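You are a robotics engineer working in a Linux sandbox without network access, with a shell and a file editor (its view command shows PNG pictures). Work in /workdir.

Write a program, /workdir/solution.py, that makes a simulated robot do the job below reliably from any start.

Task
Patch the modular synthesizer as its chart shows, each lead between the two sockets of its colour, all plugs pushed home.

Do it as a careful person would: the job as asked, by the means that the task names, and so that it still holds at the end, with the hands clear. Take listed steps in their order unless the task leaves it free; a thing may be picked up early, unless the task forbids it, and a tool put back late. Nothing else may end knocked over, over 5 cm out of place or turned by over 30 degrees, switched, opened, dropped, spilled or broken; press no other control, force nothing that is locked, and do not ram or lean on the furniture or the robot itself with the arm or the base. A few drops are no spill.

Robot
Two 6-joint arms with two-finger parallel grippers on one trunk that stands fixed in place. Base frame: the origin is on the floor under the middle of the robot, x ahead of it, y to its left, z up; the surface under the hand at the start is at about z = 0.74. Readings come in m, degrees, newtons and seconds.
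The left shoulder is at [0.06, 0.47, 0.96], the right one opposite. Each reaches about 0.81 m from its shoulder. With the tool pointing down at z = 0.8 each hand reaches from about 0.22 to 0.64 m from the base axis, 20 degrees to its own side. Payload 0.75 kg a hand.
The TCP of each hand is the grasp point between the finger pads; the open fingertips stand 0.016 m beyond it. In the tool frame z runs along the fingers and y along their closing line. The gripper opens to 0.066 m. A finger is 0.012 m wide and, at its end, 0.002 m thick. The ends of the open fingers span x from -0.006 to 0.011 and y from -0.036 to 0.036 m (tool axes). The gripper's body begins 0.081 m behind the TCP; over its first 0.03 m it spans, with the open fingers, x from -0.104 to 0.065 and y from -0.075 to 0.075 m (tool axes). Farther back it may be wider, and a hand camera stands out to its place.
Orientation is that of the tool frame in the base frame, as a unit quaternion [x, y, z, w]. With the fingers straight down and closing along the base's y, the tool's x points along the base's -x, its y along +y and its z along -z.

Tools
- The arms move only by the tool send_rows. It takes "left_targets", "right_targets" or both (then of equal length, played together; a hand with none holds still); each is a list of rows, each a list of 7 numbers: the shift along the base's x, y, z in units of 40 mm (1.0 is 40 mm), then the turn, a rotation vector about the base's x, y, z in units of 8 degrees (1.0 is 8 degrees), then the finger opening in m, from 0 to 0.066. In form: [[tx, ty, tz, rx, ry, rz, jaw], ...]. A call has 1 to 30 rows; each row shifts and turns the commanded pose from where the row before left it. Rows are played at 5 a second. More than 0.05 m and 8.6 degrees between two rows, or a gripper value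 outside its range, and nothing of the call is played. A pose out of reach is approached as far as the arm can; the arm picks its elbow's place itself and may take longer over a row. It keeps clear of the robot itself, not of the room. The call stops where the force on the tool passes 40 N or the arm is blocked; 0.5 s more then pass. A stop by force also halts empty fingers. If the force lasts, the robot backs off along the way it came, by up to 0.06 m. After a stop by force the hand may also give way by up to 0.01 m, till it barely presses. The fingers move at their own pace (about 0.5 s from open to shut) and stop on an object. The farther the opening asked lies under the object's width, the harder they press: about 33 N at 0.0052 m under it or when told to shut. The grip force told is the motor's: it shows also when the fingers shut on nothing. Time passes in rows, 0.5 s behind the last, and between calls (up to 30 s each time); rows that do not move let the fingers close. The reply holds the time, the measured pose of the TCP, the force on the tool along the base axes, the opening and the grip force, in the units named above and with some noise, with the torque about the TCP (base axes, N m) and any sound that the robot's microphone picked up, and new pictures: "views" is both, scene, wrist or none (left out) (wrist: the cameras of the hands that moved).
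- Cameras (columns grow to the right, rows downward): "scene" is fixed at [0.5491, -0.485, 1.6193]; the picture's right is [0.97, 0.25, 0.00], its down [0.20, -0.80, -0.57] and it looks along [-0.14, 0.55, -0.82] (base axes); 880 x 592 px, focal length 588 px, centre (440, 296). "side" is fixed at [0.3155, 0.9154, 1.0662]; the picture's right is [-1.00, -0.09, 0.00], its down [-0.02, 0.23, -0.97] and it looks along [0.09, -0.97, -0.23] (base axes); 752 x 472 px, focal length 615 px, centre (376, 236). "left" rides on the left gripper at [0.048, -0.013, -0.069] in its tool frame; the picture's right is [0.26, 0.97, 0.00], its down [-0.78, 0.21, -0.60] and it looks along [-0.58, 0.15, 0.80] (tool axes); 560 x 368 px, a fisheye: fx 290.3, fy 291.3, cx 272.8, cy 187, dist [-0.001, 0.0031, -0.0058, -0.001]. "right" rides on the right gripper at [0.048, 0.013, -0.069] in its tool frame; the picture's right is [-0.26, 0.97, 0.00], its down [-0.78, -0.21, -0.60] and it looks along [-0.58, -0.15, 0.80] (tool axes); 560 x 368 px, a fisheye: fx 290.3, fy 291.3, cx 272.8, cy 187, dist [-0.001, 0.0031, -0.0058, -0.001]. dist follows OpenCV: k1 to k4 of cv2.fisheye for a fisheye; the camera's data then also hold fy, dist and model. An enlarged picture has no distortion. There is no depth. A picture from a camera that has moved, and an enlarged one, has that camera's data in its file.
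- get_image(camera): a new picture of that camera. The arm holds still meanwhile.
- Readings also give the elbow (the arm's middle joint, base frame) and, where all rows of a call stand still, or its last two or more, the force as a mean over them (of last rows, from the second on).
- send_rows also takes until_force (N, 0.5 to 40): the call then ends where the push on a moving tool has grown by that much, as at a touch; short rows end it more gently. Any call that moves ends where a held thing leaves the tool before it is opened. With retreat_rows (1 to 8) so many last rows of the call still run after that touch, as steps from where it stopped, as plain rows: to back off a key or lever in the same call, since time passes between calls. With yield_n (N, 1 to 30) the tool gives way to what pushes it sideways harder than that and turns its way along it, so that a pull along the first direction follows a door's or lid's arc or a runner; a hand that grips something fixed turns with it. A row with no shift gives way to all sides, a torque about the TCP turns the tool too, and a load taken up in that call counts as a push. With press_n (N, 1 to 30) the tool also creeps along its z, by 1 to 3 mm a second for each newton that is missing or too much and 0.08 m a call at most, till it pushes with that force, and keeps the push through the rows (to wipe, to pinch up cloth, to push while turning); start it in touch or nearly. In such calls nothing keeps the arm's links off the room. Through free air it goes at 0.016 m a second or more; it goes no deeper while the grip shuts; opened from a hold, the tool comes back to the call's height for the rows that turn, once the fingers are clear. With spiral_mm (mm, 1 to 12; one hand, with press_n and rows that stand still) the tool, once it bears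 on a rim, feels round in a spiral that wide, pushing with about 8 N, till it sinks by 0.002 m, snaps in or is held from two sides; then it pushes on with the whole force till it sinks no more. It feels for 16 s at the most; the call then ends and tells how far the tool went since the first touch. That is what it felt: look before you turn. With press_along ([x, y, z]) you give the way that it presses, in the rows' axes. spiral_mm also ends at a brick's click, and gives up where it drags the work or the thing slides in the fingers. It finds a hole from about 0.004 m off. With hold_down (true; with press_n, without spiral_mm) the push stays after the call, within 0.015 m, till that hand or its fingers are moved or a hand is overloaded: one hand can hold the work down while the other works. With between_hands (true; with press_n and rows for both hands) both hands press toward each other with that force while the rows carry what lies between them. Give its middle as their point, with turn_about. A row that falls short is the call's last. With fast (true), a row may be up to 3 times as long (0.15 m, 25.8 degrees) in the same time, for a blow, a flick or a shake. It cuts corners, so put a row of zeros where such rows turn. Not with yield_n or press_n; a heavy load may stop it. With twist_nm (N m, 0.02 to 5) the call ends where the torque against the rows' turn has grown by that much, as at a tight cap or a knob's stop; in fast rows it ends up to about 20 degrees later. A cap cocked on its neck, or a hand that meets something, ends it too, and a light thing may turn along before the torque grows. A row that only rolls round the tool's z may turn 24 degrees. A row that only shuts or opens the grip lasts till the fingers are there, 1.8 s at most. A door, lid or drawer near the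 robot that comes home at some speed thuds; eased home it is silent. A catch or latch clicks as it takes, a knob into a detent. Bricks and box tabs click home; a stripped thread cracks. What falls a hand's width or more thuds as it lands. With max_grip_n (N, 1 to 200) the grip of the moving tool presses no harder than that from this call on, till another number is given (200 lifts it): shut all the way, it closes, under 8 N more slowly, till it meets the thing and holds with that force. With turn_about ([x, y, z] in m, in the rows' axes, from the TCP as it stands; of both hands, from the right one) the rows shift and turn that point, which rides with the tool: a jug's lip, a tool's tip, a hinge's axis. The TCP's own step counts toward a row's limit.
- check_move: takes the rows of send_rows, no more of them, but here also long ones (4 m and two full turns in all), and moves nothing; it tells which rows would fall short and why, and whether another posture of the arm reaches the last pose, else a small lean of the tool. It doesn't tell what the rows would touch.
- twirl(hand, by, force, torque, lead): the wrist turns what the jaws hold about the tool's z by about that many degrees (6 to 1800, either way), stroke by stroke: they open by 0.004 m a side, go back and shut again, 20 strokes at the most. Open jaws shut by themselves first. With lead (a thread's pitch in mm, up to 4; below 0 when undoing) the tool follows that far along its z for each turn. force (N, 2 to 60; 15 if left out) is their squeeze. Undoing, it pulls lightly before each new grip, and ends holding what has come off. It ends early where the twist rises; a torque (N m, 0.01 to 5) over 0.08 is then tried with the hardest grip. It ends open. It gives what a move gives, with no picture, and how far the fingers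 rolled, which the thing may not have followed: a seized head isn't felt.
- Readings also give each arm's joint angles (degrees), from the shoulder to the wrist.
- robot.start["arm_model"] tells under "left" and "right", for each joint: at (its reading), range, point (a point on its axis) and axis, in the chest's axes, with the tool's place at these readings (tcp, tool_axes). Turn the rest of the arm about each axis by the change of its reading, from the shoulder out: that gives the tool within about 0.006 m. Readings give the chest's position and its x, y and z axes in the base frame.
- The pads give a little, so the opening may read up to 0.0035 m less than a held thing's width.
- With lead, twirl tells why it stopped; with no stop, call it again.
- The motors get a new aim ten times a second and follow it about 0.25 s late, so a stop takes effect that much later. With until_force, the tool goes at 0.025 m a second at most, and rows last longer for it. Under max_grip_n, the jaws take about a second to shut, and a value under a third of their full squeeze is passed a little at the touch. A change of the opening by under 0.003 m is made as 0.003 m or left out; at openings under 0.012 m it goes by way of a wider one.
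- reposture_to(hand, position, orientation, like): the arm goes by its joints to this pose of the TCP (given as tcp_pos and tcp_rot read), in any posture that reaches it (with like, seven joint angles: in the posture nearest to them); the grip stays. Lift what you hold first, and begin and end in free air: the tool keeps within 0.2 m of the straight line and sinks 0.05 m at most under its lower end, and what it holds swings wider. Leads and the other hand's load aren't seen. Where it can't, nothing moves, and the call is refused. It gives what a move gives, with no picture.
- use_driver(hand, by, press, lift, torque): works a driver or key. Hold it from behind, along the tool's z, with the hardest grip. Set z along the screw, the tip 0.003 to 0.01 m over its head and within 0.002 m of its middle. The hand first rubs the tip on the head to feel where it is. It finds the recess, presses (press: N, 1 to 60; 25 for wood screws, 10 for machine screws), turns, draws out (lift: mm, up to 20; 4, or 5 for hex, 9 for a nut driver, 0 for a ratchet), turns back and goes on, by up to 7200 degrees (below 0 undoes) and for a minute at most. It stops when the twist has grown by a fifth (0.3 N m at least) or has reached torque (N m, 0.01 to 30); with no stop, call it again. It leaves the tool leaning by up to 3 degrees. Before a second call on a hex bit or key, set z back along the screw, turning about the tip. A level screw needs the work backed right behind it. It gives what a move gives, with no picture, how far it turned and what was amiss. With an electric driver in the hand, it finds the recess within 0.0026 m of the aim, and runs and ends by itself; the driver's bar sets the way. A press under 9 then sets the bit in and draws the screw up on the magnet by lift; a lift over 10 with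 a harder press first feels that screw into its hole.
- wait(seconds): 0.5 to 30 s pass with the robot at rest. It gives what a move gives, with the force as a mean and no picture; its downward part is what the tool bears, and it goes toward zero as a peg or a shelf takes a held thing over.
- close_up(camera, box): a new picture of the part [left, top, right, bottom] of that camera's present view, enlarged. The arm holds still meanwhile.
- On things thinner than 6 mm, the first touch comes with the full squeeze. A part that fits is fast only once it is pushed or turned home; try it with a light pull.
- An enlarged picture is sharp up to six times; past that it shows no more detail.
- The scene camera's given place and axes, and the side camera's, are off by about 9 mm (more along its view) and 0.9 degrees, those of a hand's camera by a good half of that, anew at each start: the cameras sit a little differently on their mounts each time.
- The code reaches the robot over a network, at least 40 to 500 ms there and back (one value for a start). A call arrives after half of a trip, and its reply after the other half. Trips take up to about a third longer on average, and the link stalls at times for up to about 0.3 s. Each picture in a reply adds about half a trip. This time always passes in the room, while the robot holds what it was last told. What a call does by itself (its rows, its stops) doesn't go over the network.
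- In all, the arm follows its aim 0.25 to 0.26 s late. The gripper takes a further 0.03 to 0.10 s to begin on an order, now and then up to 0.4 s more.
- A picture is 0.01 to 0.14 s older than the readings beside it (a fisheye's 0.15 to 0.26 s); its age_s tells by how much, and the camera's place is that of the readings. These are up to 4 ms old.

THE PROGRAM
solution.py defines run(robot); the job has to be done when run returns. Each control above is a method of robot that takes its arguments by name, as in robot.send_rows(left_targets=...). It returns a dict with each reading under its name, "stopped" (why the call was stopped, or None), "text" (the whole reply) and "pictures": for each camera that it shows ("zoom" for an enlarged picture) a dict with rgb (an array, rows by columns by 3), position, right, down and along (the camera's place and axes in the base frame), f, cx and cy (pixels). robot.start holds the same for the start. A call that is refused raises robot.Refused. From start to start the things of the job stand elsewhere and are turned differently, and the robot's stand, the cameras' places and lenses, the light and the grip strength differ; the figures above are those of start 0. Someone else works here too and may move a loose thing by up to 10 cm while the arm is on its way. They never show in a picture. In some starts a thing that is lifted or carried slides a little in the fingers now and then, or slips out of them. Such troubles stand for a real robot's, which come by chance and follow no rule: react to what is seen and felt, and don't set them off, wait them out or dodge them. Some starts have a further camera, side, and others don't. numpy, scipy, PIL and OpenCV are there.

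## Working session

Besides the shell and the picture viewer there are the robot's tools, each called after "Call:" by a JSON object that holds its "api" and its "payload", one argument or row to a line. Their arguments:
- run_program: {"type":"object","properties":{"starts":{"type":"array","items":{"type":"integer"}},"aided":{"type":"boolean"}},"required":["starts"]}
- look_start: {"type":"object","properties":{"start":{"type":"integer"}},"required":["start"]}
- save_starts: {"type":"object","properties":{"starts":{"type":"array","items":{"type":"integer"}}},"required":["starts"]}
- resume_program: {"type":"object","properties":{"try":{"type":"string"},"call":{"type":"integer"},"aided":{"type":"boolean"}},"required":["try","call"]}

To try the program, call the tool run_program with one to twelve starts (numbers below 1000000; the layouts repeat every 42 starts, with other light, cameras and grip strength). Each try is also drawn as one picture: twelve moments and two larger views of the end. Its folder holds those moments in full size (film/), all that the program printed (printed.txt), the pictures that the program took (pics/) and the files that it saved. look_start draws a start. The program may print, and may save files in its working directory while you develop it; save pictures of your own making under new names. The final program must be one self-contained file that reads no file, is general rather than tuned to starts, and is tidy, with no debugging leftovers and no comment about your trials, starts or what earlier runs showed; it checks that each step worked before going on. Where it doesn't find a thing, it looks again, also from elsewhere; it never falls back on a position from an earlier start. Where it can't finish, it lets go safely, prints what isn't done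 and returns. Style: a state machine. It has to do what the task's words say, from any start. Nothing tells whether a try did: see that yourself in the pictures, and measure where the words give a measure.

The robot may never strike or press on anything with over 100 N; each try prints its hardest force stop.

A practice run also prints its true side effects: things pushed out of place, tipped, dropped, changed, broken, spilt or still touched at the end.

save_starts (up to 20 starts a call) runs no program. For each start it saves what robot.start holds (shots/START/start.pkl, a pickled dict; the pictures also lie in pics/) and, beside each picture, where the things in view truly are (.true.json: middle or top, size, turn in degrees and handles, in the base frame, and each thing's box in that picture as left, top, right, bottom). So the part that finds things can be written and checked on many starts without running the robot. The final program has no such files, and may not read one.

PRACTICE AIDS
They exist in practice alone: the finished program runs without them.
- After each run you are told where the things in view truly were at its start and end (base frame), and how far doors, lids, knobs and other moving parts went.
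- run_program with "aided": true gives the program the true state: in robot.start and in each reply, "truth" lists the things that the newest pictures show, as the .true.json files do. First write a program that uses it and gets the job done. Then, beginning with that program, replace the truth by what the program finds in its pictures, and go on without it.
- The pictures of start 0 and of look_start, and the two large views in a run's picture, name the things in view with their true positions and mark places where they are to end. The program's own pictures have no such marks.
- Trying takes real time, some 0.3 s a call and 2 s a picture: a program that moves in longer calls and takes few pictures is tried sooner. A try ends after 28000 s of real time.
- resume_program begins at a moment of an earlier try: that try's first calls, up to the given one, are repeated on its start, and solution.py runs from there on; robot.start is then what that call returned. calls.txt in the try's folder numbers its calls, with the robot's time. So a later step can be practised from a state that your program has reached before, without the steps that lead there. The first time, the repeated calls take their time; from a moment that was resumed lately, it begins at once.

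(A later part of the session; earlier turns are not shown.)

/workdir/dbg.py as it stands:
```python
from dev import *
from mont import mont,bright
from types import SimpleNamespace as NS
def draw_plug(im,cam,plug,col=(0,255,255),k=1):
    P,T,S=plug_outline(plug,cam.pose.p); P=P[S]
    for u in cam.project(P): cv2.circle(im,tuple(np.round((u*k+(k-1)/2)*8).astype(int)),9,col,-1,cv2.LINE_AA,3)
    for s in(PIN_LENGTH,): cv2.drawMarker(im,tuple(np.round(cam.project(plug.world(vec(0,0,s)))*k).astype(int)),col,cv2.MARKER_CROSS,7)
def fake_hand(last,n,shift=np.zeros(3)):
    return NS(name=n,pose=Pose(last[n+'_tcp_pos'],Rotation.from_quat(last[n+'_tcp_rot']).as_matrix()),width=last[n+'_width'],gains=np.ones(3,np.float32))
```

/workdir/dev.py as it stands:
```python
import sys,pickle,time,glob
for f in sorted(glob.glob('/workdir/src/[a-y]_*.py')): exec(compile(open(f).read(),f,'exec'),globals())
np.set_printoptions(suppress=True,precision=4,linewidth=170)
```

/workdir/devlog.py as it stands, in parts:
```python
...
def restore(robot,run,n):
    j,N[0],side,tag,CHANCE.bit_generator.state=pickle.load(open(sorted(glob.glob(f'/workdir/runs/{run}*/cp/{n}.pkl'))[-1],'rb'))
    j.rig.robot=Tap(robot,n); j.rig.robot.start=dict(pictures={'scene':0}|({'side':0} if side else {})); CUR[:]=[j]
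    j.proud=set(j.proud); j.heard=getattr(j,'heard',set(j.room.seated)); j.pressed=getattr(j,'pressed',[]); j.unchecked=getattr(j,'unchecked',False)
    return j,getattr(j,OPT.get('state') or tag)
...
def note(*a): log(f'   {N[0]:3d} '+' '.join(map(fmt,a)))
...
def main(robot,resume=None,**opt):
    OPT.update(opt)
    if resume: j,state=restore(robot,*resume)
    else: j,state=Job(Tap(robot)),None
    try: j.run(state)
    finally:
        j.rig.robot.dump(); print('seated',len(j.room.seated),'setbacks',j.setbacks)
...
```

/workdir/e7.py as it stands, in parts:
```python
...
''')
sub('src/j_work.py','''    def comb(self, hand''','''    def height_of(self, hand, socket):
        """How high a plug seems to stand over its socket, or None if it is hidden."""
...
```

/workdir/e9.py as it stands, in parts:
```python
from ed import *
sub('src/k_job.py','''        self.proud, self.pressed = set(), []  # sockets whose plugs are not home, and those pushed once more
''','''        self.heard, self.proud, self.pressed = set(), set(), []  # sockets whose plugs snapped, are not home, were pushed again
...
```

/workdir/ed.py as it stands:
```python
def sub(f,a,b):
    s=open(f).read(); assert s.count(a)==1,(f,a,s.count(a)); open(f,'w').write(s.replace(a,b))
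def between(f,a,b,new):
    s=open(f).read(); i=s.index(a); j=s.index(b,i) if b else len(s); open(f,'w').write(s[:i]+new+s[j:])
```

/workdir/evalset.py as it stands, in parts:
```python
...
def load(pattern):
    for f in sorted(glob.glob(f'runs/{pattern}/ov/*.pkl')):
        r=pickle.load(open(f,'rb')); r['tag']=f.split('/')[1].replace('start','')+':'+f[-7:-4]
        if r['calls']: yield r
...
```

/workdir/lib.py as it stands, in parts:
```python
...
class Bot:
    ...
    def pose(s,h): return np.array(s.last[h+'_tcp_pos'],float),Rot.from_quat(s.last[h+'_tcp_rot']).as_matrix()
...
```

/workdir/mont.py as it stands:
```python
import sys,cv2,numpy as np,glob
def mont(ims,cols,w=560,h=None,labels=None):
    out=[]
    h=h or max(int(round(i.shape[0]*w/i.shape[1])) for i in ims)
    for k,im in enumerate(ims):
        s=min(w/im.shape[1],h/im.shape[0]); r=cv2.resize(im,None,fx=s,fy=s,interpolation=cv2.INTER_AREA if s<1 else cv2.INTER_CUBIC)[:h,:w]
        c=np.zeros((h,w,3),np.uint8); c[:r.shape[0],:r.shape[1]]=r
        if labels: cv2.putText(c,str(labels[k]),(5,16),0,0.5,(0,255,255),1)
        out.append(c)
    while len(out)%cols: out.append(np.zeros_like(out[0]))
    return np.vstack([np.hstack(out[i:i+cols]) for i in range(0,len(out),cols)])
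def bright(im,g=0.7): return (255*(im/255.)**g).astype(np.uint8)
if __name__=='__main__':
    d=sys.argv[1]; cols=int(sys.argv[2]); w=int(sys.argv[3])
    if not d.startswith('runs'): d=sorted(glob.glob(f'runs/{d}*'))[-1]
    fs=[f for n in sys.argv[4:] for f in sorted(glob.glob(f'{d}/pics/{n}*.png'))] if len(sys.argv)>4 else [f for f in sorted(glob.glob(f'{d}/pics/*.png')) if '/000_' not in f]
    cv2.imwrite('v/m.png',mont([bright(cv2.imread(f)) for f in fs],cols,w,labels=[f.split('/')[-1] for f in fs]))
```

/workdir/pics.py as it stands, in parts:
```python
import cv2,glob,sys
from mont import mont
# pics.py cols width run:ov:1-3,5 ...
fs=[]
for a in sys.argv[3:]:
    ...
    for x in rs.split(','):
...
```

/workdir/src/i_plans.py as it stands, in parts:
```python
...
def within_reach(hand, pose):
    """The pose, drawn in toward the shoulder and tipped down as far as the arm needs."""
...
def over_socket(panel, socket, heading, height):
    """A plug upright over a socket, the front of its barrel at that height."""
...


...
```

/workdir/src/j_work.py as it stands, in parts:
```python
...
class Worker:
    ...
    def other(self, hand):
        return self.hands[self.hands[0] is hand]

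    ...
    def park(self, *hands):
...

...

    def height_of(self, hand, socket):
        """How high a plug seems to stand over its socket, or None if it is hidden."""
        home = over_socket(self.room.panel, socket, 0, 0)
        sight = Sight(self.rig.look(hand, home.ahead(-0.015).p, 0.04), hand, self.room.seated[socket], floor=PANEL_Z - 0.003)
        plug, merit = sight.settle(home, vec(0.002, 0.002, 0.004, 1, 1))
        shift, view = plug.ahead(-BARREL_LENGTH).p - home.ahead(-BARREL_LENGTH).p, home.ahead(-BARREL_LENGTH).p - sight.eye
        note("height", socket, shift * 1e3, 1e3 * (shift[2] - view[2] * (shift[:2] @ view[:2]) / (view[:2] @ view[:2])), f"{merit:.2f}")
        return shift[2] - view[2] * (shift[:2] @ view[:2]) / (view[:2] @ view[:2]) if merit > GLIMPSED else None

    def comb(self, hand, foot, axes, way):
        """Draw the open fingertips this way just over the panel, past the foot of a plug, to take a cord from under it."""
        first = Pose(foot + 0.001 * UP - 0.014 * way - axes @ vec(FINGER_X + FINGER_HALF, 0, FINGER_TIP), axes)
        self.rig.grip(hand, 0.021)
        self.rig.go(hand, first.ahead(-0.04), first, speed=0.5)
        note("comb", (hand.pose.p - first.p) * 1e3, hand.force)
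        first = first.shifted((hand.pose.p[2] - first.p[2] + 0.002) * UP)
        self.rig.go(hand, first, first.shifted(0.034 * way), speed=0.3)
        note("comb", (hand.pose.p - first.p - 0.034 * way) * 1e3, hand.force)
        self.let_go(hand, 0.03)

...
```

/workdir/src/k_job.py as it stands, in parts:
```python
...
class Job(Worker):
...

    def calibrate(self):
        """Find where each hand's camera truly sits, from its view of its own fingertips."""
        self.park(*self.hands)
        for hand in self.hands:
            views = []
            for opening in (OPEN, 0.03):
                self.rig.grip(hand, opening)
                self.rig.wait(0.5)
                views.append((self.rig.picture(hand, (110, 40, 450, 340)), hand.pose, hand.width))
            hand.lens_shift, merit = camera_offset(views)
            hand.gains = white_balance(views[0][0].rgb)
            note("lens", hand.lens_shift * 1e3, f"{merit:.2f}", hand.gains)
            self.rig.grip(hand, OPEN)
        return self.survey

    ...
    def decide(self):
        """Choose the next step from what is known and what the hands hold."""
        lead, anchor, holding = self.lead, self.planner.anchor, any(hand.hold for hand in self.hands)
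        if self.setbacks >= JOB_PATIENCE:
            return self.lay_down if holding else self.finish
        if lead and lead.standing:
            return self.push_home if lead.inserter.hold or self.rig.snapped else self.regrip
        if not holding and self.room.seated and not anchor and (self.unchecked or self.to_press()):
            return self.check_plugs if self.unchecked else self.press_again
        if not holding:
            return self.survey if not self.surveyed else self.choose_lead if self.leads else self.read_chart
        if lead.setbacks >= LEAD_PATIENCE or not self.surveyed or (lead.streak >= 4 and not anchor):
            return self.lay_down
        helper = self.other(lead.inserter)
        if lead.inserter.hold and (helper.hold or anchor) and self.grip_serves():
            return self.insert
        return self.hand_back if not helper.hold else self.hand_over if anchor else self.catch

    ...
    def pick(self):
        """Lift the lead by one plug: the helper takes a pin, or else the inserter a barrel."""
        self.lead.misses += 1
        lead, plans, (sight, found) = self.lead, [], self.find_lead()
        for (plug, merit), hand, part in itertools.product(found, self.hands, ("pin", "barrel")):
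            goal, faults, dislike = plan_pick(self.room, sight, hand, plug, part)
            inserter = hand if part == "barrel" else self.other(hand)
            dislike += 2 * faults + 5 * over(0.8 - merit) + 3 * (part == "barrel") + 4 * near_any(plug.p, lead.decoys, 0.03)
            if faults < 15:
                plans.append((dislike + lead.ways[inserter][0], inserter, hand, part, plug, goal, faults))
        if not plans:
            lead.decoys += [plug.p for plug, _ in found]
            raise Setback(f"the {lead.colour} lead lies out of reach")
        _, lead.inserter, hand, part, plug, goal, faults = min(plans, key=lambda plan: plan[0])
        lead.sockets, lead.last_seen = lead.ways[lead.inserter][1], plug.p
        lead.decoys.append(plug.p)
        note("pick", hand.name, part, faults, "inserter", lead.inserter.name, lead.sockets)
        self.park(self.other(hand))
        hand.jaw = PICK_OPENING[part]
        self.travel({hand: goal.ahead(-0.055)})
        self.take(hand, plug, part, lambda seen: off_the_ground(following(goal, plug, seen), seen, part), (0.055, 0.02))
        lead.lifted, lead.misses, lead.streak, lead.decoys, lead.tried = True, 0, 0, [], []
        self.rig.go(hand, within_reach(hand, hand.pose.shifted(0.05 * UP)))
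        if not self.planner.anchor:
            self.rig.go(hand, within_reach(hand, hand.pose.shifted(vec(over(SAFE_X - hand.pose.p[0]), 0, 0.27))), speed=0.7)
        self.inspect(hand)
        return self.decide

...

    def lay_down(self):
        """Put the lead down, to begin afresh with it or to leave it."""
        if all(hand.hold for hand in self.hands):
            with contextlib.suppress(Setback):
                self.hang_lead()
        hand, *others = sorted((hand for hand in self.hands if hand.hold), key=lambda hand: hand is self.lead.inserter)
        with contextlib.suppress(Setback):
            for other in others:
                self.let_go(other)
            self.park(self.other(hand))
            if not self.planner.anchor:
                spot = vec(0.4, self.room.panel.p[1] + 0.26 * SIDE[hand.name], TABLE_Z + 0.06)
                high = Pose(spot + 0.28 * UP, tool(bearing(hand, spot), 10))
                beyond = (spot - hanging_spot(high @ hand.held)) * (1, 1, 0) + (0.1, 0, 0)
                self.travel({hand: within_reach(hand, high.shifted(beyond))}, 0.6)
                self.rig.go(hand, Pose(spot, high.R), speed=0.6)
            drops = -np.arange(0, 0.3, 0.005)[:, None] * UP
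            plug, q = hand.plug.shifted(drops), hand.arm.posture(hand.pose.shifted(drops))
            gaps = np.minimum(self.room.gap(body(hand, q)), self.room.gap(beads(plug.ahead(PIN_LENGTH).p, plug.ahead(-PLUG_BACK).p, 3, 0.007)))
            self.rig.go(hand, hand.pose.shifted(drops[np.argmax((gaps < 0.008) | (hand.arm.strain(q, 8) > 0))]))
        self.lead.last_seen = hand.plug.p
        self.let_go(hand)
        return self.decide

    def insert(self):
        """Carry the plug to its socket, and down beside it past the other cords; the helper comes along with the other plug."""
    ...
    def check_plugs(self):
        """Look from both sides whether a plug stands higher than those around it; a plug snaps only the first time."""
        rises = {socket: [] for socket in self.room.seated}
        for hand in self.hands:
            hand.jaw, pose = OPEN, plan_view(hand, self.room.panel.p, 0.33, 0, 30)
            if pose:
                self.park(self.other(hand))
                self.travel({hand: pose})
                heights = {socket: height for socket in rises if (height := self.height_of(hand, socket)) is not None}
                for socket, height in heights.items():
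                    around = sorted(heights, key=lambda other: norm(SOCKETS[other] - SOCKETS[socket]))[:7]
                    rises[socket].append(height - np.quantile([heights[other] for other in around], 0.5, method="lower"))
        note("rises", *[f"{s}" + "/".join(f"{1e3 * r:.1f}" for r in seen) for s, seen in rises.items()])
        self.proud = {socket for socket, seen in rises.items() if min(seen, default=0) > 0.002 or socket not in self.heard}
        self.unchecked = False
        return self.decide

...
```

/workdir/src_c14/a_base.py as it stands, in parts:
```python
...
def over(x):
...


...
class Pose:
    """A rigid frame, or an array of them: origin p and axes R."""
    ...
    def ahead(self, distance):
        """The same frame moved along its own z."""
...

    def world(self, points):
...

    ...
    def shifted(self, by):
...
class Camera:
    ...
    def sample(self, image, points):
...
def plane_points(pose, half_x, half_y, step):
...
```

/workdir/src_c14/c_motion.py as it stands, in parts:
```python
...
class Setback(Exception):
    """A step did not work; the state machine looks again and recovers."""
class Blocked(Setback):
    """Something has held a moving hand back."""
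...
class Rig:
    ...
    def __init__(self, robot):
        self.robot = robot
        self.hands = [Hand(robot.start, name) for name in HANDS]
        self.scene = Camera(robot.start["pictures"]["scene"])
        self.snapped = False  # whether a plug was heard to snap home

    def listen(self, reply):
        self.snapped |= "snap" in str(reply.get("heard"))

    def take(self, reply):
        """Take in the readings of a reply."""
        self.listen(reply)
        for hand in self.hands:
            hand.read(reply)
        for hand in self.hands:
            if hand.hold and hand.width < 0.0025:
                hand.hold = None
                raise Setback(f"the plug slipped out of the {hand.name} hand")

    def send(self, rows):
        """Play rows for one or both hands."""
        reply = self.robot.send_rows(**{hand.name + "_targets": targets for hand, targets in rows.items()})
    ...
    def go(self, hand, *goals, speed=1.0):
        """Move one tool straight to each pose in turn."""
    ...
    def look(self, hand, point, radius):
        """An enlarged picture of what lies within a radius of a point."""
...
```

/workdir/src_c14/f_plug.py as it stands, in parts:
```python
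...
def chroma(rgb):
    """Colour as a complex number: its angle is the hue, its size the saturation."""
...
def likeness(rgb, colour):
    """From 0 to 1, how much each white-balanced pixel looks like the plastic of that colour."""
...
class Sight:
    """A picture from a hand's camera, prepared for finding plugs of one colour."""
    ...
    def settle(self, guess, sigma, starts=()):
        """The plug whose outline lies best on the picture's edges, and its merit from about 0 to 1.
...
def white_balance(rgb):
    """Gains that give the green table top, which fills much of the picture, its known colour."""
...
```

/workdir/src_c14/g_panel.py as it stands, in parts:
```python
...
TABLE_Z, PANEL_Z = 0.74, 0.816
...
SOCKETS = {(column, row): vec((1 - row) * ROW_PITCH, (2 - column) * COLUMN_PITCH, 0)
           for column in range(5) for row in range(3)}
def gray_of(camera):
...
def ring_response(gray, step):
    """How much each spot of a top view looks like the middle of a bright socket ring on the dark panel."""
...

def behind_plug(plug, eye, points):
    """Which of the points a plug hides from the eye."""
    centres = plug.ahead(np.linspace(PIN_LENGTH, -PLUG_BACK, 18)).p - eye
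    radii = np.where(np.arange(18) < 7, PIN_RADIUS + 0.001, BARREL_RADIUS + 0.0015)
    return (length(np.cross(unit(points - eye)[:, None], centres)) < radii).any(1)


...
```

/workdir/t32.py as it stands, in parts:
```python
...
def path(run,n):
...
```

View /workdir/v/m.png

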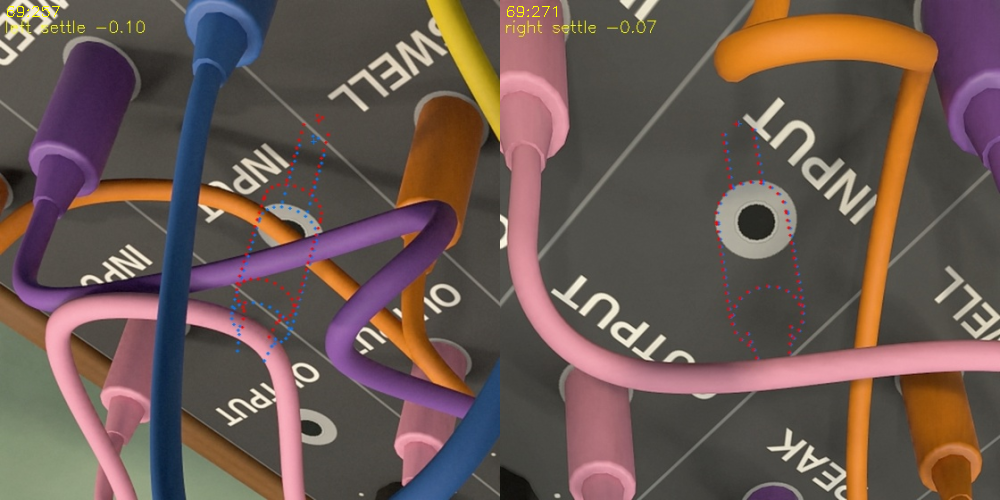

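```bash
cd /workdir; cat > /tmp/e3.py <<'EOF'
from ed import *
sub('src/g_panel.py','def behind_plug(','''def shows_ring(camera, panel, socket):
    """Whether the whole ring of a socket shows, so that no plug stands in it."""
    patch = plane_points(Pose(panel.world(SOCKETS[socket]), panel.R), 0.016, 0.016, 0.0005)
    return ring_response(camera.sample(gray_of(camera), patch), 0.0005)[24:-24, 24:-24].max() > 0.5


def behind_plug(''')
between('src/j_work.py','    def height_of(','    def comb(','''    def height_of(self, hand, socket):
        """How high a plug seems to stand over its socket: None if it is hidden, infinite if it is gone."""
        home = over_socket(self.room.panel, socket, 0, 0)
        sight = Sight(self.rig.look(hand, home.ahead(-0.015).p, 0.04), hand, self.room.seated[socket], floor=PANEL_Z - 0.003)
        plug, merit = sight.settle(home, vec(0.002, 0.002, 0.004, 1, 1))
        shift, view = plug.ahead(-BARREL_LENGTH).p - home.ahead(-BARREL_LENGTH).p, home.ahead(-BARREL_LENGTH).p - sight.eye
        note("height", socket, shift * 1e3, 1e3 * (shift[2] - view[2] * (shift[:2] @ view[:2]) / (view[:2] @ view[:2])), f"{merit:.2f}")
        if merit < GLIMPSED:
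            return math.inf if shows_ring(sight.camera, self.room.panel, socket) else None
        return shift[2] - view[2] * (shift[:2] @ view[:2]) / (view[:2] @ view[:2])

    def lift_lead(self, hand, height):
        """Raise a held plug so far that the rest of its lead hangs free."""
        self.rig.go(hand, within_reach(hand, hand.pose.shifted(vec(over(SAFE_X - hand.pose.p[0]), 0, height))), speed=0.7)

''')
sub('src/k_job.py','''            self.rig.go(hand, within_reach(hand, hand.pose.shifted(vec(over(SAFE_X - hand.pose.p[0]), 0, 0.27))), speed=0.7)
''','''            self.lift_lead(hand, 0.27)
''')
sub('src/c_motion.py','''        self.snapped = False  # whether a plug was heard to snap home

    def listen(self, reply):
        self.snapped |= "snap" in str(reply.get("heard"))
''','''        self.snapped, self.popped = False, False  # whether a plug was heard to snap home, or to come out

    def listen(self, reply):
        self.snapped |= "snap" in str(reply.get("heard"))
        self.popped |= "pop" in str(reply.get("heard"))
''')
sub('src/c_motion.py','''                raise Setback(f"the plug slipped out of the {hand.name} hand")
''','''                raise Setback(f"the plug slipped out of the {hand.name} hand")
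        if "pop" in str(reply.get("heard")):
            raise Blocked("a plug has been pulled out")
''')
sub('src/k_job.py','''    def calibrate(self):
''','''    def unseat(self, socket):
        """Take note that a plug has come out of its socket, and lies somewhere near it."""
        lead = next(lead for lead in self.leads if socket in lead.pair)
        lead.last_seen = self.room.panel.world(SOCKETS[socket])
        del self.room.seated[socket]
        self.heard.discard(socket)

    def calibrate(self):
''')
sub('src/k_job.py','''        if not holding and self.room.seated and not anchor and''','''        if self.rig.popped:
            return self.lift_out
        if not holding and self.room.seated and not anchor and''')
sub('src/k_job.py','''    def lay_down(self):
''','''    def lift_out(self):
        """A plug was heard to come out: that of the lead in hand, most likely, which is then begun afresh."""
        self.rig.popped, self.unchecked = False, True
        holder = next((hand for hand in self.hands if hand.hold), None)
        if holder and self.planner.anchor:
            self.unseat(next(socket for socket in self.lead.pair if socket in self.room.seated))
            self.planner.anchor, self.lead.shunned, self.lead.streak = None, [], 0
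            self.park(self.other(holder))
            self.lift_lead(holder, over(PANEL_Z + 0.32 - holder.pose.p[2]))
        return self.decide

    def lay_down(self):
''')
sub('src/k_job.py','''        self.proud = {socket for socket, seen in rises.items() if min(seen, default=0) > 0.002 or socket not in self.heard}
''','''        for socket, seen in rises.items():
            if math.inf in seen:
                self.unseat(socket)
        self.proud = {socket for socket in self.room.seated if min(rises[socket], default=0) > 0.002 or socket not in self.heard}
''')
sub('src/k_job.py','"""Look from both sides whether a plug stands higher than those around it; a plug snaps only the first time."""','"""Look from both sides whether a plug is gone or stands higher than those around it; it snaps only the first time."""')
EOF
python3 /tmp/e3.py; echo "Rig.popped=False" >> devlog.py; (python3 fake.py 0 3 v > /tmp/f0.txt 2>&1 & python3 fake.py 3 6 v > /tmp/f1.txt 2>&1; wait); cat /tmp/f0.txt /tmp/f1.txt
```

```text
0 [ 0.45 -0.08] 14 121s 
   white rbarrel>r 10@48/0 31@41/0 
   purple lpin>r 20@120/24 32@53/0 
   pink lpin>r:8 30@94/12 pass:4 travel:11 41@44/0 
   orange rbarrel>r 42@25/0 21@-50/24 
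   red lbarrel>l 00@-40/0 11@-35/12 
   yellow rpin>l 12@-53/0 01@-70/24 
   blue lbarrel>l 22@-11/12 02@-50/24
1 [0.43 0.03] 14 108s 
   white rpin>l 31@-58/0 10@-50/0 
   purple lpin>r 20@98/24 32@55/0 
   pink lpin>r 30@102/12 41@48/0 
   orange rpin>l 42@-6/0 21@-50/24 
   red lbarrel>l 00@-134/0 11@-33/12 
   yellow rpin>l 12@-14/0 01@-81/24 
   blue lbarrel>l 22@-7/12 02@-41/24
2 [ 0.39 -0.07] 14 113s 
   purple lpin>r 20@95/0 32@39/0 
   white rbarrel>r 10@-21/0 31@123/24 travel:7 
   pink lpin>r 30@103/12 41@59/0 
   orange rbarrel>r 42@68/0 21@-37/24 
   red lpin>r 00@-0/0 11@-3/12 
   yellow rpin>l 12@-3/0 01@-56/24 
   blue lpin>r 22@6/12 02@-12/24
3 [ 0.36 -0.08] 14 106s 
   purple lpin>r 20@52/0 32@56/0 
   white rbarrel>r 10@-19/0 31@123/24 
   pink lpin>r 30@109/12 41@58/0 
   orange rbarrel>r 42@72/0 21@-38/24 
   red lpin>r 00@-7/0 11@-13/12 
   yellow rpin>l 12@-40/0 01@-56/24 
   blue lpin>r 22@7/12 02@-12/24
4 [ 0.5  -0.04] 14 112s 
   purple lpin>r 20@37/0 32@43/0 
   white rbarrel>r 10@12/0 31@115/24 travel:7 
   pink lpin>r 30@91/12 41@56/0 
   orange rbarrel>r 21@-17/24 42@53/0 
   red lbarrel>l 11@-49/12 00@-53/0 
   yellow rpin>l 12@-50/0 01@-65/24 
   blue lpin>r 02@10/24 22@13/12
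5 [0.48 0.01] 14 116s 
   pink lpin>r 30@48/0 41@41/0 
   purple lbarrel>l 20@-43/0 32@-45/0 
   white rpin>l 31@-62/12 10@-43/0 
   orange rpin>l 42@-30/0 21@-46/24 
   red lbarrel>l 00@-103/0 11@-26/12 
   yellow rpin>l 12@-45/0 01@-62/24 
   blue lbarrel>l 22@-3/12 02@-44/24
```

```bash
cd /workdir; awk '/^[0-9]+ hand_over white/,/pick/' runs/044_start69/notes.txt | head -40; python3 t81.py | head; grep -n '!!' runs/044_start86/notes.txt runs/044_start70/notes.txt runs/044_start68/notes.txt
```

```text
100 hand_over white t=201 real=323
    32 held right [21.1 0.2 9.1] -89.3 0.45 4.8
    32 pass 0.0 [430 44.8 1021] [0.73 0.33 0.60]
    33 seen off by [1.5 5.8 0.3] -0.3
    34 take 20.0 [-2.4 0.7 -20.8] 0.74
    35 take 0.0 [-1.8 0.1 -1.5] 0.66
    35 width 12.8
    36 held left [12.3 -0.1 26.4] 23.6 0.54 12.5
112 insert white t=223 real=363
    36 insert (1, 0) 0.0 heading -50.6 [90.4 114 166] aside [0.00 0.00 0.00]
    37 held left [15.1 0.4 24.3] 33.7 0.34 12.5
117 find_hole white t=240 real=392
    38 held left [15.1 0.4 24.3] 34.1 0.41 12.5
    38 tip [-1.1 -0.6 16.3] rings 4.3 panel [-0.2 0.2 2.2]
    39 held left [15.1 0.4 24.3] 34.0 0.41 12.5
    39 tip [-1.9 -0.9 11.7] rings 4.2 panel [-0.2 0.5 2.1]
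    40 held left [15.1 0.3 24.1] 33.4 0.26 12.5
    40 tip [-0.7 0.9 -5.2] rings 3.5 panel [0.0 0.1 2.4]
    41 held left [15.5 0.2 23.8] 34.5 0.26 12.5
    41 tip [-0.5 0.5 -10.3] rings 3.3 panel [0.0 0.2 2.7]
    42 held left [16.0 0.1 23.2] 36.7 0.26 12.5
    42 tip [-0.8 0.8 -10.6] rings 3.2 panel [0.2 0.3 2.7]
    43 cord at pin 0.00
128 push_home white t=248 real=413
    43 push 17 [-3.0 3.8 0.9] 1
138 pick orange t=262 real=434
032_start14 852 thud (849, 'recover', 'blue')
033_start50 511 thud (510, 'lay_down', 'orange')
038_start45 758 thud, thud (757, 'catch', 'blue')
044_start66 132 pop (129, 'insert', 'purple')
044_start69 115 pop (112, 'insert', 'white')
044_start69 134 thud (128, 'push_home', 'white')
Counter({'snap': 773, 'thud': 3, 'pop': 2, 'thud, thud': 1})
runs/044_start86/notes.txt:33:!! 68 catch: the hanging plug is out of sight
runs/044_start86/notes.txt:45:!! 85 catch: the right hand missed the barrel
runs/044_start86/notes.txt:51:!! 96 catch: the hanging plug is out of sight
runs/044_start86/notes.txt:127:!! 210 catch: the hanging plug cannot be seen
runs/044_start86/notes.txt:336:!! 525 pick: stopped in row 3 (left hand): the force on the tool passed its limit at 40 N
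runs/044_start86/notes.txt:359:!! 562 pick: the red plug is not where it was expected
runs/044_start86/notes.txt:364:!! 576 pick: the red plug is not where it was expected
runs/044_start86/notes.txt:548:!! 854 push_home: the plug has not snapped home
runs/044_start70/notes.txt:86:!! 147 pick: stopped in row 1 (left hand): the force on the tool passed its limit at 40 N
runs/044_start70/notes.txt:148:!! 249 insert: stopped in row 4 (right hand): the force on the tool passed its limit at 40 N
runs/044_start68/notes.txt:188:!! 296 hand_over: there is no clear route
```

```bash
cd /workdir; python3 - <<'EOF'
from ed import *
sub('devlog.py',"    if resume: j,state=restore(robot,*resume)\n","    if resume: j,state=restore(robot,*resume); OPT.get('hook',lambda j:0)(j)\n")
EOF
cat > solution.py <<'EOF'
import sys; sys.path.insert(0,'/workdir')
from devlog import *
def run(robot): main(robot,peek=('push_home','lift_out'),stop=lambda j,n:j.setbacks>5 or len(j.room.seated)>=2,resume=('044_start69',117),state='decide',hook=lambda j:setattr(j.rig,'popped',True))
EOF
python3 - <<'EOF'
import pickle,sys
sys.path.insert(0,'/workdir')
from devlog import *
class Refused(Exception): pass
j=pickle.load(open('/workdir/runs/044_start69/cp/117.pkl','rb'))[0]; print(j.room.seated)
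EOF
```

```text
{(3, 1): 'white'}
```

Call:
{"api": "resume_program", "payload": {
  "try": "044_start69",
  "call": 117
}}

```text
start 69: the program ran to its end; ended at 415 s after 102 calls; force stops 0; side effects: none; picture: runs/045_start69/film.png
truly, at the start (base frame, m): red synthesizer lead middle [0.222, 0.298, 0.743]; red synthesizer plug middle [0.188, 0.201, 0.747], turned 28.0 degrees; red synthesizer plug middle [0.228, 0.196, 0.747], turned 145.0 degrees; yellow synthesizer lead middle [0.257, -0.351, 0.743]; yellow synthesizer plug middle [0.234, -0.252, 0.747], turned 128.0 degrees; yellow synthesizer plug middle [0.274, -0.251, 0.747], turned 57.0 degrees; blue synthesizer lead middle [0.317, 0.288, 0.743]; blue synthesizer plug middle [0.298, 0.187, 0.747], turned 36.0 degrees; blue synthesizer plug middle [0.338, 0.188, 0.747], turned 153.0 degrees; white synthesizer lead middle [0.385, -0.385, 0.743]; white synthesizer plug middle [0.345, -0.29, 0.747], turned 137.0 degrees; white synthesizer plug middle [0.385, -0.283, 0.747], turned 67.0 degrees; purple synthesizer lead middle [0.404, 0.307, 0.743]; purple synthesizer plug middle [0.382, 0.207, 0.747], turned 35.0 degrees; purple synthesizer plug middle [0.422, 0.206, 0.747], turned 151.0 degrees; orange synthesizer lead middle [0.45, -0.341, 0.743]
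truly, at the end (base frame, m): red synthesizer lead middle [0.222, 0.298, 0.743]; red synthesizer plug middle [0.188, 0.201, 0.747], turned 28.0 degrees; red synthesizer plug middle [0.228, 0.196, 0.747], turned 145.0 degrees; yellow synthesizer lead middle [0.257, -0.351, 0.743]; yellow synthesizer plug middle [0.234, -0.252, 0.747], turned 128.0 degrees; yellow synthesizer plug middle [0.274, -0.251, 0.747], turned 57.0 degrees; blue synthesizer lead middle [0.317, 0.288, 0.743]; blue synthesizer plug middle [0.298, 0.187, 0.747], turned 36.0 degrees; blue synthesizer plug middle [0.338, 0.188, 0.747], turned 153.0 degrees; white synthesizer lead middle [0.428, -0.027, 0.896]; white synthesizer plug middle [0.428, 0.032, 0.821], turned 105.0 degrees; white synthesizer plug middle [0.369, -0.073, 0.822], turned -10.0 degrees; purple synthesizer lead middle [0.404, 0.307, 0.743]; purple synthesizer plug middle [0.382, 0.207, 0.747], turned 35.0 degrees; purple synthesizer plug middle [0.422, 0.206, 0.747], turned 151.0 degrees; orange synthesizer lead middle [0.45, -0.341, 0.743]
seated 2 setbacks 0
```

```bash
cd /workdir; sed -n 18,62p runs/044_start86/notes.txt; echo ...; sed -n 118,135p runs/044_start86/notes.txt; echo ...; sed -n 325,372p runs/044_start86/notes.txt; echo; sed -n 76,96p runs/044_start70/notes.txt
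```

```text
     7 lying
    11 lying
    12 lying [528 223 746 -98.5 58.5] [487 229 745 -98.6 46.7]
    12 pick left pin 0.0 inserter right ((2, 0), (3, 2))
    13 take 55.0 [0.9 1.2 -54.7] 0.91
    14 take 20.0 [-3.2 -1.8 -16.3] 0.91
    15 take 0.0 [3.3 0.7 -3.5] 0.83
    16 take 0.0 [4.1 1.7 -2.3] 0.80
    17 take 0.0 [2.9 2.2 -3.2] 0.82
    17 width 5.1
    18 held left [18.4 0.3 9.4] -89.8 0.78 5.1
63 catch purple t=157 real=214
    18 catch 0.0 [337 13.3 1274] [367 69.8 934] 55.5 30.0
    19 hanging off by [5.9 -0.4 4.3] [-0.08 -0.06 -1.00] 0.69
    19 side -1.0 18
!! 68 catch: the hanging plug is out of sight
70 recover purple t=176 real=250
70 catch purple t=176 real=250
    21 catch 0.0 [425 -77.3 1272] [489 -26.4 952] 45.4 30.0
    22 hanging off by [10.0 -7.8 6.1] [-0.06 -0.08 -1.00] 0.61
    22 side -1.0 -22
    23 watch [0.00 0.00 0.00] 0.71
    24 watch [-0.05 0.15 0.29] 0.76
    25 watch [-0.05 -0.01 0.17] 0.73
    26 take 0.0 [2.3 1.5 1.2] 0.65
    27 take 0.0 [-0.58 0.07 0.77] 0.63
    27 width 10.5
!! 85 catch: the right hand missed the barrel
87 recover purple t=222 real=318
89 catch purple t=227 real=324
    28 catch 0.0 [293 -155 1289] [365 -139 959] 58.2 37
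    30 hanging off by [34.9 -33.1 -6.4] [0.03 -0.15 -0.99] 0.53
    30 side 1.0 28
!! 96 catch: the hanging plug is out of sight
98 recover purple t=253 real=375
98 catch purple t=253 real=375
    32 catch 0.0 [423 -124 1269] [481 -106 928] 86.3 41
    33 hanging off by [5.3 -9.4 10.9] [-0.05 -0.06 -1.00] 0.70
    33 side 1.0 -22
    34 watch [0.00 0.00 0.00] 0.39
    35 watch [-0.02 0.04 -0.18] 0.38
    36 watch [-0.44 0.20 0.10] 0.42
    37 take 0.0 [-1.0 2.5 2.3] 0.34
    38 take 0.0 [1.2 -1.9 -2.0] 0.27
    39 take 0.0 [0.3 -1.5 0.5] 0.00
...
    67 seen off by [-2.9 3.7 -0.0] 3.2
    68 take 20.0 [-6.4 -0.5 -21.5] 0.64
    69 take 0.0 [-3.7 -1.7 -0.4] 0.57
    70 take 0.0 [0.1 -2.2 -0.3] 0.57
    70 width 5.1
    71 held left [-15.4 0.1 14.2] 104.1 0.27 5.1
205 catch white t=470 real=682
    71 catch 0.0 [320 104 1309] [381 51.6 988] 46.0 34.0
    73 hanging off by [20.6 -2.0 7.3] [-0.04 0.05 -1.00] 0.33
!! 210 catch: the hanging plug cannot be seen
212 recover white t=0 real=722
212 catch white t=0 real=722
    74 catch 0.0 [298 -10.5 1355] [321 -81.2 1029] 60.8 34.0
    76 hanging off by [-4.1 -7.2 0.7] [-0.07 0.06 -1.00] 0.45
    76 side 1.0 -22
    77 watch [0.00 0.00 0.00] 0.49
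    78 watch [0.09 -0.02 -0.33] 0.47
    79 watch [0.03 -0.00 -0.03] 0.46
...
   179 cord at pin 0.02
501 push_home orange t=1122 real=2196
   179 push 17 [-1.2 -0.8 10.4] 0
   179 push 20 [-2.1 -1.4 -0.3] 1
512 pick red t=1143 real=2239
   181 lying [334 76.8 745 -103 82.6] [294 85.8 746 -103 77.6]
   181 pick left barrel 0.0 inserter left ((0, 0), (1, 1))
   182 take 55.0 [-4.0 1.0 -52.7] 0.93
   183 take 20.0 [1.5 0.3 -21.1] 0.92
   184 take 0.0 [0.7 0.2 -5.4] 0.91
   185 take 0.0 [-0.1 0.9 -5.1] 0.91
!! 525 pick: stopped in row 3 (left hand): the force on the tool passed its limit at 40 N
527 recover red t=1171 real=2287
534 check_plugs red t=1182 real=2298
   187 height (2, 0) [-2.3 0.6 2.2] 0.4 0.78
   188 height (3, 2) [-1.2 0.8 1.4] 0.3 0.89
   189 height (1, 0) [-3.5 0.6 3.3] -0.1 0.76
   190 height (3, 1) [-1.5 1.1 0.9] -0.5 0.69
   191 height (3, 0) [-1.7 0.9 2.3] 1.0 0.52
   192 height (4, 1) [-1.5 1.2 1.6] 0.4 0.74
   193 height (2, 1) [-1.9 1.0 2.8] 0.8 0.91
   194 height (4, 2) [-1.2 0.5 1.6] 1.0 0.87
   195 height (2, 0) [-1.5 -0.4 0.9] -0.2 0.15
   196 height (3, 2) [-1.3 -0.6 1.9] -0.1 0.48
   197 height (1, 0) [-1.6 -1.4 1.4] -0.2 0.33
   198 height (3, 1) [-1.6 -0.3 1.7] -0.1 0.02
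   199 height (3, 0) [-2.3 -0.8 1.9] -0.4 0.41
   200 height (4, 1) [-2.2 0.2 1.5] -1.2 0.76
   201 height (2, 1) [-0.57 -0.09 0.09] -0.4 0.50
   202 height (4, 2) [-0.78 0.52 1.16] 0.1 0.36
   202 rises (2, 0)0.0 (3, 2)-0.1/0.2 (1, 0)-0.4/0.2 (3, 1)-0.9 (3, 0)0.6/-0.0 (4, 1)0.0/-0.9 (2, 1)0.4/0.0 (4, 2)0.6/0.5
554 pick red t=0 real=2342
   203 lying [294 86.5 747 -102 78.2] [333 76.6 746 -103 76.4]
   203 pick right pin 0.0 inserter left ((0, 0), (1, 1))
!! 562 pick: the red plug is not where it was expected
564 recover red t=1234 real=2376
569 pick red t=1244 real=2386
   206 lying [333 78.0 745 -103 84.0] [293 86.1 746 -103 78.2]
   206 pick right pin 0.0 inserter left ((0, 0), (1, 1))
!! 576 pick: the red plug is not where it was expected
578 recover red t=1272 real=2426
583 pick red t=1283 real=2435
   209 lying [333 77.2 746 -103 81.4]
   209 pick left barrel 0.0 inserter left ((0, 0), (1, 1))
   210 take 55.0 [-6.3 -0.1 -55.2] 0.90
   211 take 20.0 [1.0 1.4 -23.6] 0.93
   212 take 0.0 [-1.3 -2.4 -0.8] 0.88
   212 width 12.6

124 push_home white t=262 real=426
    41 push 17 [-1.3 1.3 3.5] 0
    41 push 20 [-0.77 0.90 0.19] 1
135 pick purple t=282 real=456
    43 lying [467 256 746 -73.4 48.3] [430 244 745 -70.6 46.9]
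    43 pick left pin 0.0 inserter right ((2, 0), (3, 2))
    44 take 55.0 [0.6 -1.7 -50.7] 0.92
    45 take 20.0 [1.4 1.2 -18.3] 0.89
    46 take 0.0 [2.2 0.7 -0.9] 0.85
    47 take 0.0 [1.9 2.2 -0.1] 0.83
!! 147 pick: stopped in row 1 (left hand): the force on the tool passed its limit at 40 N
149 recover purple t=303 real=482
156 check_plugs purple t=313 real=488
    49 height (3, 1) [-0.19 1.02 0.63] -0.2 0.54
    50 height (1, 0) [-2.6 0.3 2.2] -0.4 0.83
    51 height (3, 1) [-2.4 -0.5 1.9] -0.6 0.60
    52 height (1, 0) [-2.1 -0.9 0.6] -0.8 0.47
    52 rises (3, 1)0.2/0.2 (1, 0)0.0/0.0
164 pick orange t=327 real=501
    53 lying [500 -191 745 70.3 85.0] [539 -204 746 70.5 84.3]
    53 pick right barrel 0.0 inserter right ((2, 1), (4, 2))
```

```bash
cd /workdir; python3 pics.py 4 400 044_86:ov:19,20,27,31,73,204,205,207
```

```text
7
```

View /workdir/v/m.png

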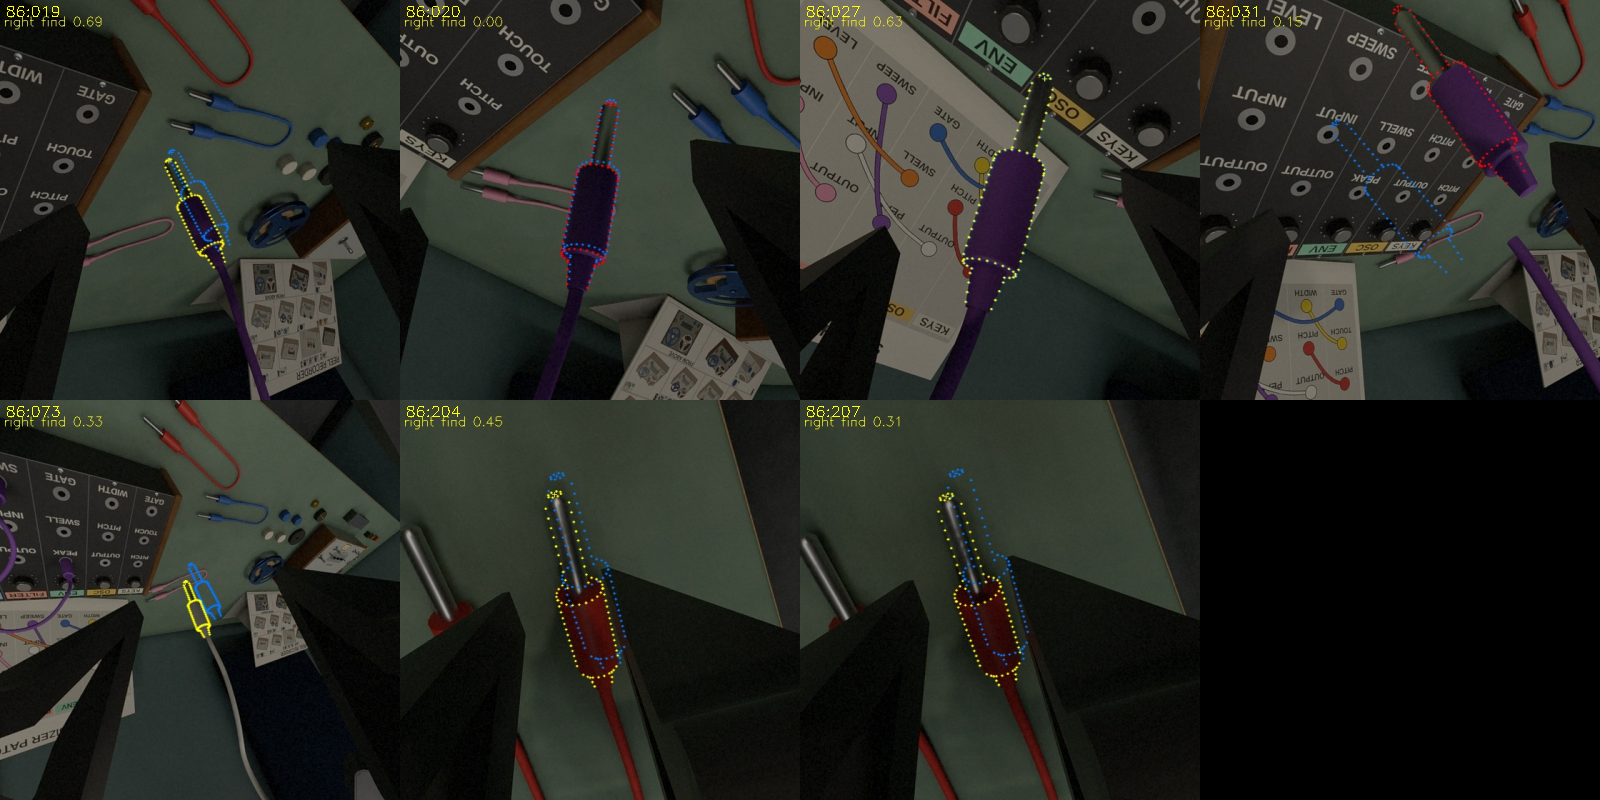

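```bash
cd /workdir; cat > t86.py <<'EOF'
import pickle,sys,glob
from devlog import *
import dev
class Refused(Exception): pass
for n in (19,20,27,204,207):
    rec=pickle.load(open(f'runs/044_start86/ov/{n:03d}.pkl','rb')); p,m=rec['calls'][0][3]
    rgb=cv2.GaussianBlur(rec['cam'].rgb.astype(np.float32)*rec['hand'].gains,(0,0),0.8)
    v=rec['cam'].sample(rgb,p.ahead(np.linspace(-0.027,-0.003,6)).p); c=rec['colour']
    print(n,c,rec['hand'].gains,np.round(v).tolist(),np.round(np.abs(chroma(v)/chroma(PALETTE[c])),2),np.round(np.angle(chroma(v)/chroma(PALETTE[c]),deg=True)),np.round(likeness(v,c),2))
EOF
python3 t86.py
```

```text
19 purple [1. 1. 1.] [[20.0, 11.0, 27.0], [13.0, 5.0, 19.0], [17.0, 6.0, 22.0], [12.0, 4.0, 17.0], [9.0, 4.0, 15.0], [9.0, 3.0, 14.0]] [1.08 1.3  1.33 1.29 1.24 1.28] [ -4.  -4.   1.  -6. -12.  -7.] [0.35 0.03 0.16 0.   0.   0.  ]
20 purple [1. 1. 1.] [[20.0, 11.0, 27.0], [7.0, 3.0, 13.0], [8.0, 3.0, 12.0], [7.0, 3.0, 12.0], [6.0, 2.0, 11.0], [6.0, 2.0, 10.0]] [1.01 1.21 1.2  1.2  1.16 1.11] [ -7. -14.  -7. -13. -12. -12.] [0.33 0.   0.   0.   0.   0.  ]
27 purple [1. 1. 1.] [[27.0, 15.0, 32.0], [21.0, 8.0, 27.0], [21.0, 7.0, 27.0], [21.0, 8.0, 28.0], [21.0, 8.0, 28.0], [21.0, 7.0, 27.0]] [0.96 1.35 1.41 1.32 1.34 1.38] [5. 4. 4. 1. 1. 3.] [0.53 0.34 0.32 0.36 0.38 0.34]
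204 red [1. 1. 1.] [[29.0, 6.0, 5.0], [29.0, 6.0, 5.0], [31.0, 7.0, 5.0], [33.0, 7.0, 5.0], [38.0, 9.0, 7.0], [29.0, 3.0, 1.0]] [0.94 0.91 0.92 0.96 0.94 1.2 ] [-1. -0.  0.  1. -0. -1.] [0.42 0.4  0.5  0.54 0.75 0.4 ]
207 red [1. 1. 1.] [[24.0, 5.0, 3.0], [25.0, 4.0, 3.0], [25.0, 5.0, 4.0], [27.0, 7.0, 5.0], [29.0, 8.0, 6.0], [7.0, 1.0, 0.0]] [0.96 0.99 0.92 0.85 0.82 0.64] [ 1. -2. -1. -0.  1. -1.] [0.23 0.24 0.26 0.35 0.39 0.  ]
```

```bash
cd /workdir; grep -h " lens " runs/039*/notes.txt runs/044*/notes.txt runs/03[2-8]*/notes.txt | awk '{print $(NF-2),$(NF-1),$NF}' | sort | uniq -c | sort -k3,3n | awk '{printf "%s%s %s %s; ", ($1>1? $1"x":""),$2,$3,$4}'; echo; grep -l "lens.*\[1.00 1.00 1.00\]" runs/*/notes.txt; ls runs/044_start86/pics | head -8
```

```text
[0.93 0.95 0.95]; [1.03 0.98 0.95]; [0.96 0.99 0.96]; 2x[0.99 0.99 1.03]; [1.00 1.00 1.00]; 2x[1.02 1.01 0.96]; [1.05 1.04 1.04]; 2x[1.06 1.04 1.03]; 2x[1.07 1.06 1.09]; [1.11 1.07 1.04]; [1.09 1.11 1.09]; [1.11 1.11 1.18]; [1.13 1.11 1.10]; [1.09 1.13 1.13]; [1.17 1.13 1.06]; [1.11 1.14 1.23]; [1.18 1.14 1.12]; 2x[1.12 1.14 1.15]; [1.13 1.15 1.14]; [1.11 1.17 1.22]; 2x[1.15 1.17 1.24]; 2x[1.17 1.17 1.19]; [1.17 1.18 1.23]; [1.18 1.18 1.14]; [1.20 1.18 1.17]; 2x[1.18 1.18 1.20]; [1.17 1.19 1.15]; [1.20 1.19 1.19]; [1.24 1.19 1.17]; [1.05 1.20 1.27]; [1.1 1.2 1.4]; 3x[1.2 1.2 1.3]; [1.12 1.21 1.29]; [1.18 1.21 1.23]; [1.22 1.21 1.22]; [1.24 1.22 1.24]; [1.23 1.23 1.20]; [1.24 1.24 1.20]; [1.24 1.24 1.26]; [1.28 1.24 1.24]; [1.24 1.25 1.26]; [1.26 1.25 1.29]; [1.28 1.25 1.23]; [1.30 1.25 1.20]; 2x[1.26 1.25 1.23]; [1.22 1.26 1.22]; [1.28 1.26 1.19]; [1.30 1.26 1.23]; [1.28 1.27 1.26]; [1.27 1.28 1.27]; [1.4 1.3 1.3]; 2x[1.2 1.3 1.3]; 4x[1.3 1.3 1.2]; 7x[1.3 1.3 1.4]; 12x[1.3 1.3 1.3]; [1.3 1.4 1.4]; [1.5 1.4 1.4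]; [1.6 1.4 1.3]; 3x[1.4 1.4 1.3]; 5x[1.4 1.4 1.5]; 10x[1.4 1.4 1.4]; [1.4 1.5 1.5]; [1.4 1.5 1.6]; [1.5 1.5 1.5]; [1.6 1.5 1.4]; [1.6 1.5 1.5]; [1.4 1.6 1.7]; [1.6 1.6 1.5]; [1.6 1.6 1.6]; [1.6 1.6 1.7]; [1.7 1.6 1.5]; [1.8 1.7 1.6]; [1.8 1.8 1.7]; 
runs/044_start86/notes.txt
000_left.json
000_left.png
000_right.json
000_right.png
000_scene.json
000_scene.png
000_side.json
000_side.png
```

```bash
cd /workdir; ls runs/044_start86/pics | sed -n 9,20p; cat > t87.py <<'EOF'
import glob
from devlog import *
from PIL import Image
def wb2(rgb):
    pixels = rgb[::4, ::4].reshape(-1, 3).astype(np.float32)
    table = pixels[(np.abs(chroma(pixels) - chroma(TABLE_RGB)) < 0.06) & (pixels[:, 1] > 0.6 * np.quantile(pixels[:, 1], 0.7))]
    return (TABLE_RGB / np.median(table, axis=0) if len(table) > 500 else np.ones(3)).astype(np.float32),len(table)
for d in sorted(glob.glob('runs/039*')+glob.glob('runs/044*')):
    z=sorted(glob.glob(d+'/pics/*zoom*.png'))
    s=''
    for f in (z[0],z[2]):
        rgb=np.array(Image.open(f).convert('RGB')); a=white_balance(rgb); b,n=wb2(rgb); s+=f' | {np.round(a,2)} {np.round(b,2)} {n}'
    print(d[5:],s)
EOF
python3 t87.py
```

```text
005_zoom.json
005_zoom.png
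008_zoom.json
008_zoom.png
013_zoom.json
013_zoom.png
017_zoom.json
017_zoom.png
019_zoom.json
019_zoom.png
022_zoom.json
022_zoom.png
039_start51  | [1.05 1.2  1.27] [1.05 1.19 1.27] 3814 | [1.28 1.28 1.32] [1.3  1.3  1.32] 5621
039_start52  | [1.28 1.32 1.37] [1.28 1.32 1.38] 8831 | [1.17 1.18 1.23] [1.16 1.17 1.2 ] 5655
039_start53  | [1.84 1.75 1.7 ] [1.9  1.82 1.78] 8549 | [1.48 1.47 1.47] [1.48 1.47 1.47] 4376
039_start54  | [1.62 1.49 1.4 ] [1.64 1.51 1.42] 10150 | [1.31 1.33 1.37] [1.28 1.31 1.33] 5043
039_start55  | [1.37 1.39 1.42] [1.4  1.41 1.44] 9527 | [1.27 1.31 1.23] [1.28 1.32 1.23] 10756
039_start56  | [1.2  1.19 1.19] [1.2  1.19 1.19] 8711 | [1.23 1.23 1.2 ] [1.22 1.22 1.2 ] 6079
039_start57  | [1.44 1.43 1.38] [1.44 1.44 1.38] 8733 | [1.24 1.24 1.26] [1.24 1.24 1.26] 5799
039_start58  | [1.39 1.37 1.38] [1.39 1.39 1.4 ] 9299 | [1.28 1.27 1.26] [1.27 1.26 1.24] 5895
039_start59  | [1.62 1.59 1.58] [1.64 1.61 1.6 ] 9049 | [1.33 1.31 1.3 ] [1.33 1.31 1.3 ] 5985
039_start60  | [1.28 1.24 1.24] [1.28 1.24 1.24] 9315 | [0.93 0.95 0.95] [0.89 0.9  0.92] 8375
039_start61  | [1.36 1.4  1.45] [1.36 1.41 1.47] 9299 | [1.55 1.61 1.72] [1.59 1.65 1.75] 5561
039_start62  | [1.44 1.43 1.44] [1.46 1.44 1.45] 8448 | [1.15 1.17 1.24] [1.13 1.16 1.23] 4993
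044_start64  | [1.55 1.41 1.33] [1.55 1.41 1.35] 10285 | [1.3  1.25 1.2 ] [1.3  1.25 1.2 ] 10292
044_start65  | [1.2  1.21 1.3 ] [1.2  1.22 1.3 ] 9439 | [1.11 1.14 1.23] [1.09 1.1  1.2 ] 4561
044_start66  | [1.44 1.49 1.53] [1.46 1.51 1.56] 9853 | [1.23 1.25 1.32] [1.2  1.23 1.29] 5328
044_start67  | [1.17 1.19 1.15] [1.17 1.19 1.15] 8827 | [1.17 1.13 1.06] [1.16 1.12 1.05] 5276
044_start68  | [1.24 1.19 1.17] [1.24 1.19 1.17] 9898 | [1.05 1.04 1.04] [1.04 1.03 1.02] 6153
044_start69  | [1.33 1.35 1.42] [1.33 1.36 1.44] 8050 | [1.23 1.23 1.32] [1.18 1.16 1.26] 6321
044_start70  | [1.4  1.37 1.44] [1.42 1.39 1.44] 8773 | [1.42 1.43 1.49] [1.42 1.43 1.51] 6238
044_start71  | [1.42 1.39 1.27] [1.44 1.39 1.27] 8764 | [1.3  1.33 1.33] [1.3  1.33 1.33] 4820
044_start84  | [1.11 1.07 1.04] [1.11 1.07 1.03] 8571 | [1.3  1.26 1.23] [1.27 1.23 1.2 ] 6409
044_start85  | [1.28 1.25 1.23] [1.28 1.26 1.23] 8446 | [1.3  1.28 1.32] [1.3  1.3  1.33] 4605
044_start86  | [1.36 1.4  1.44] [1.36 1.41 1.45] 10411 | [1. 1. 1.] [2.95 2.92 3.11] 5323
044_start87  | [1.55 1.52 1.51] [1.57 1.54 1.53] 9407 | [1.34 1.33 1.37] [1.36 1.36 1.38] 6571
```

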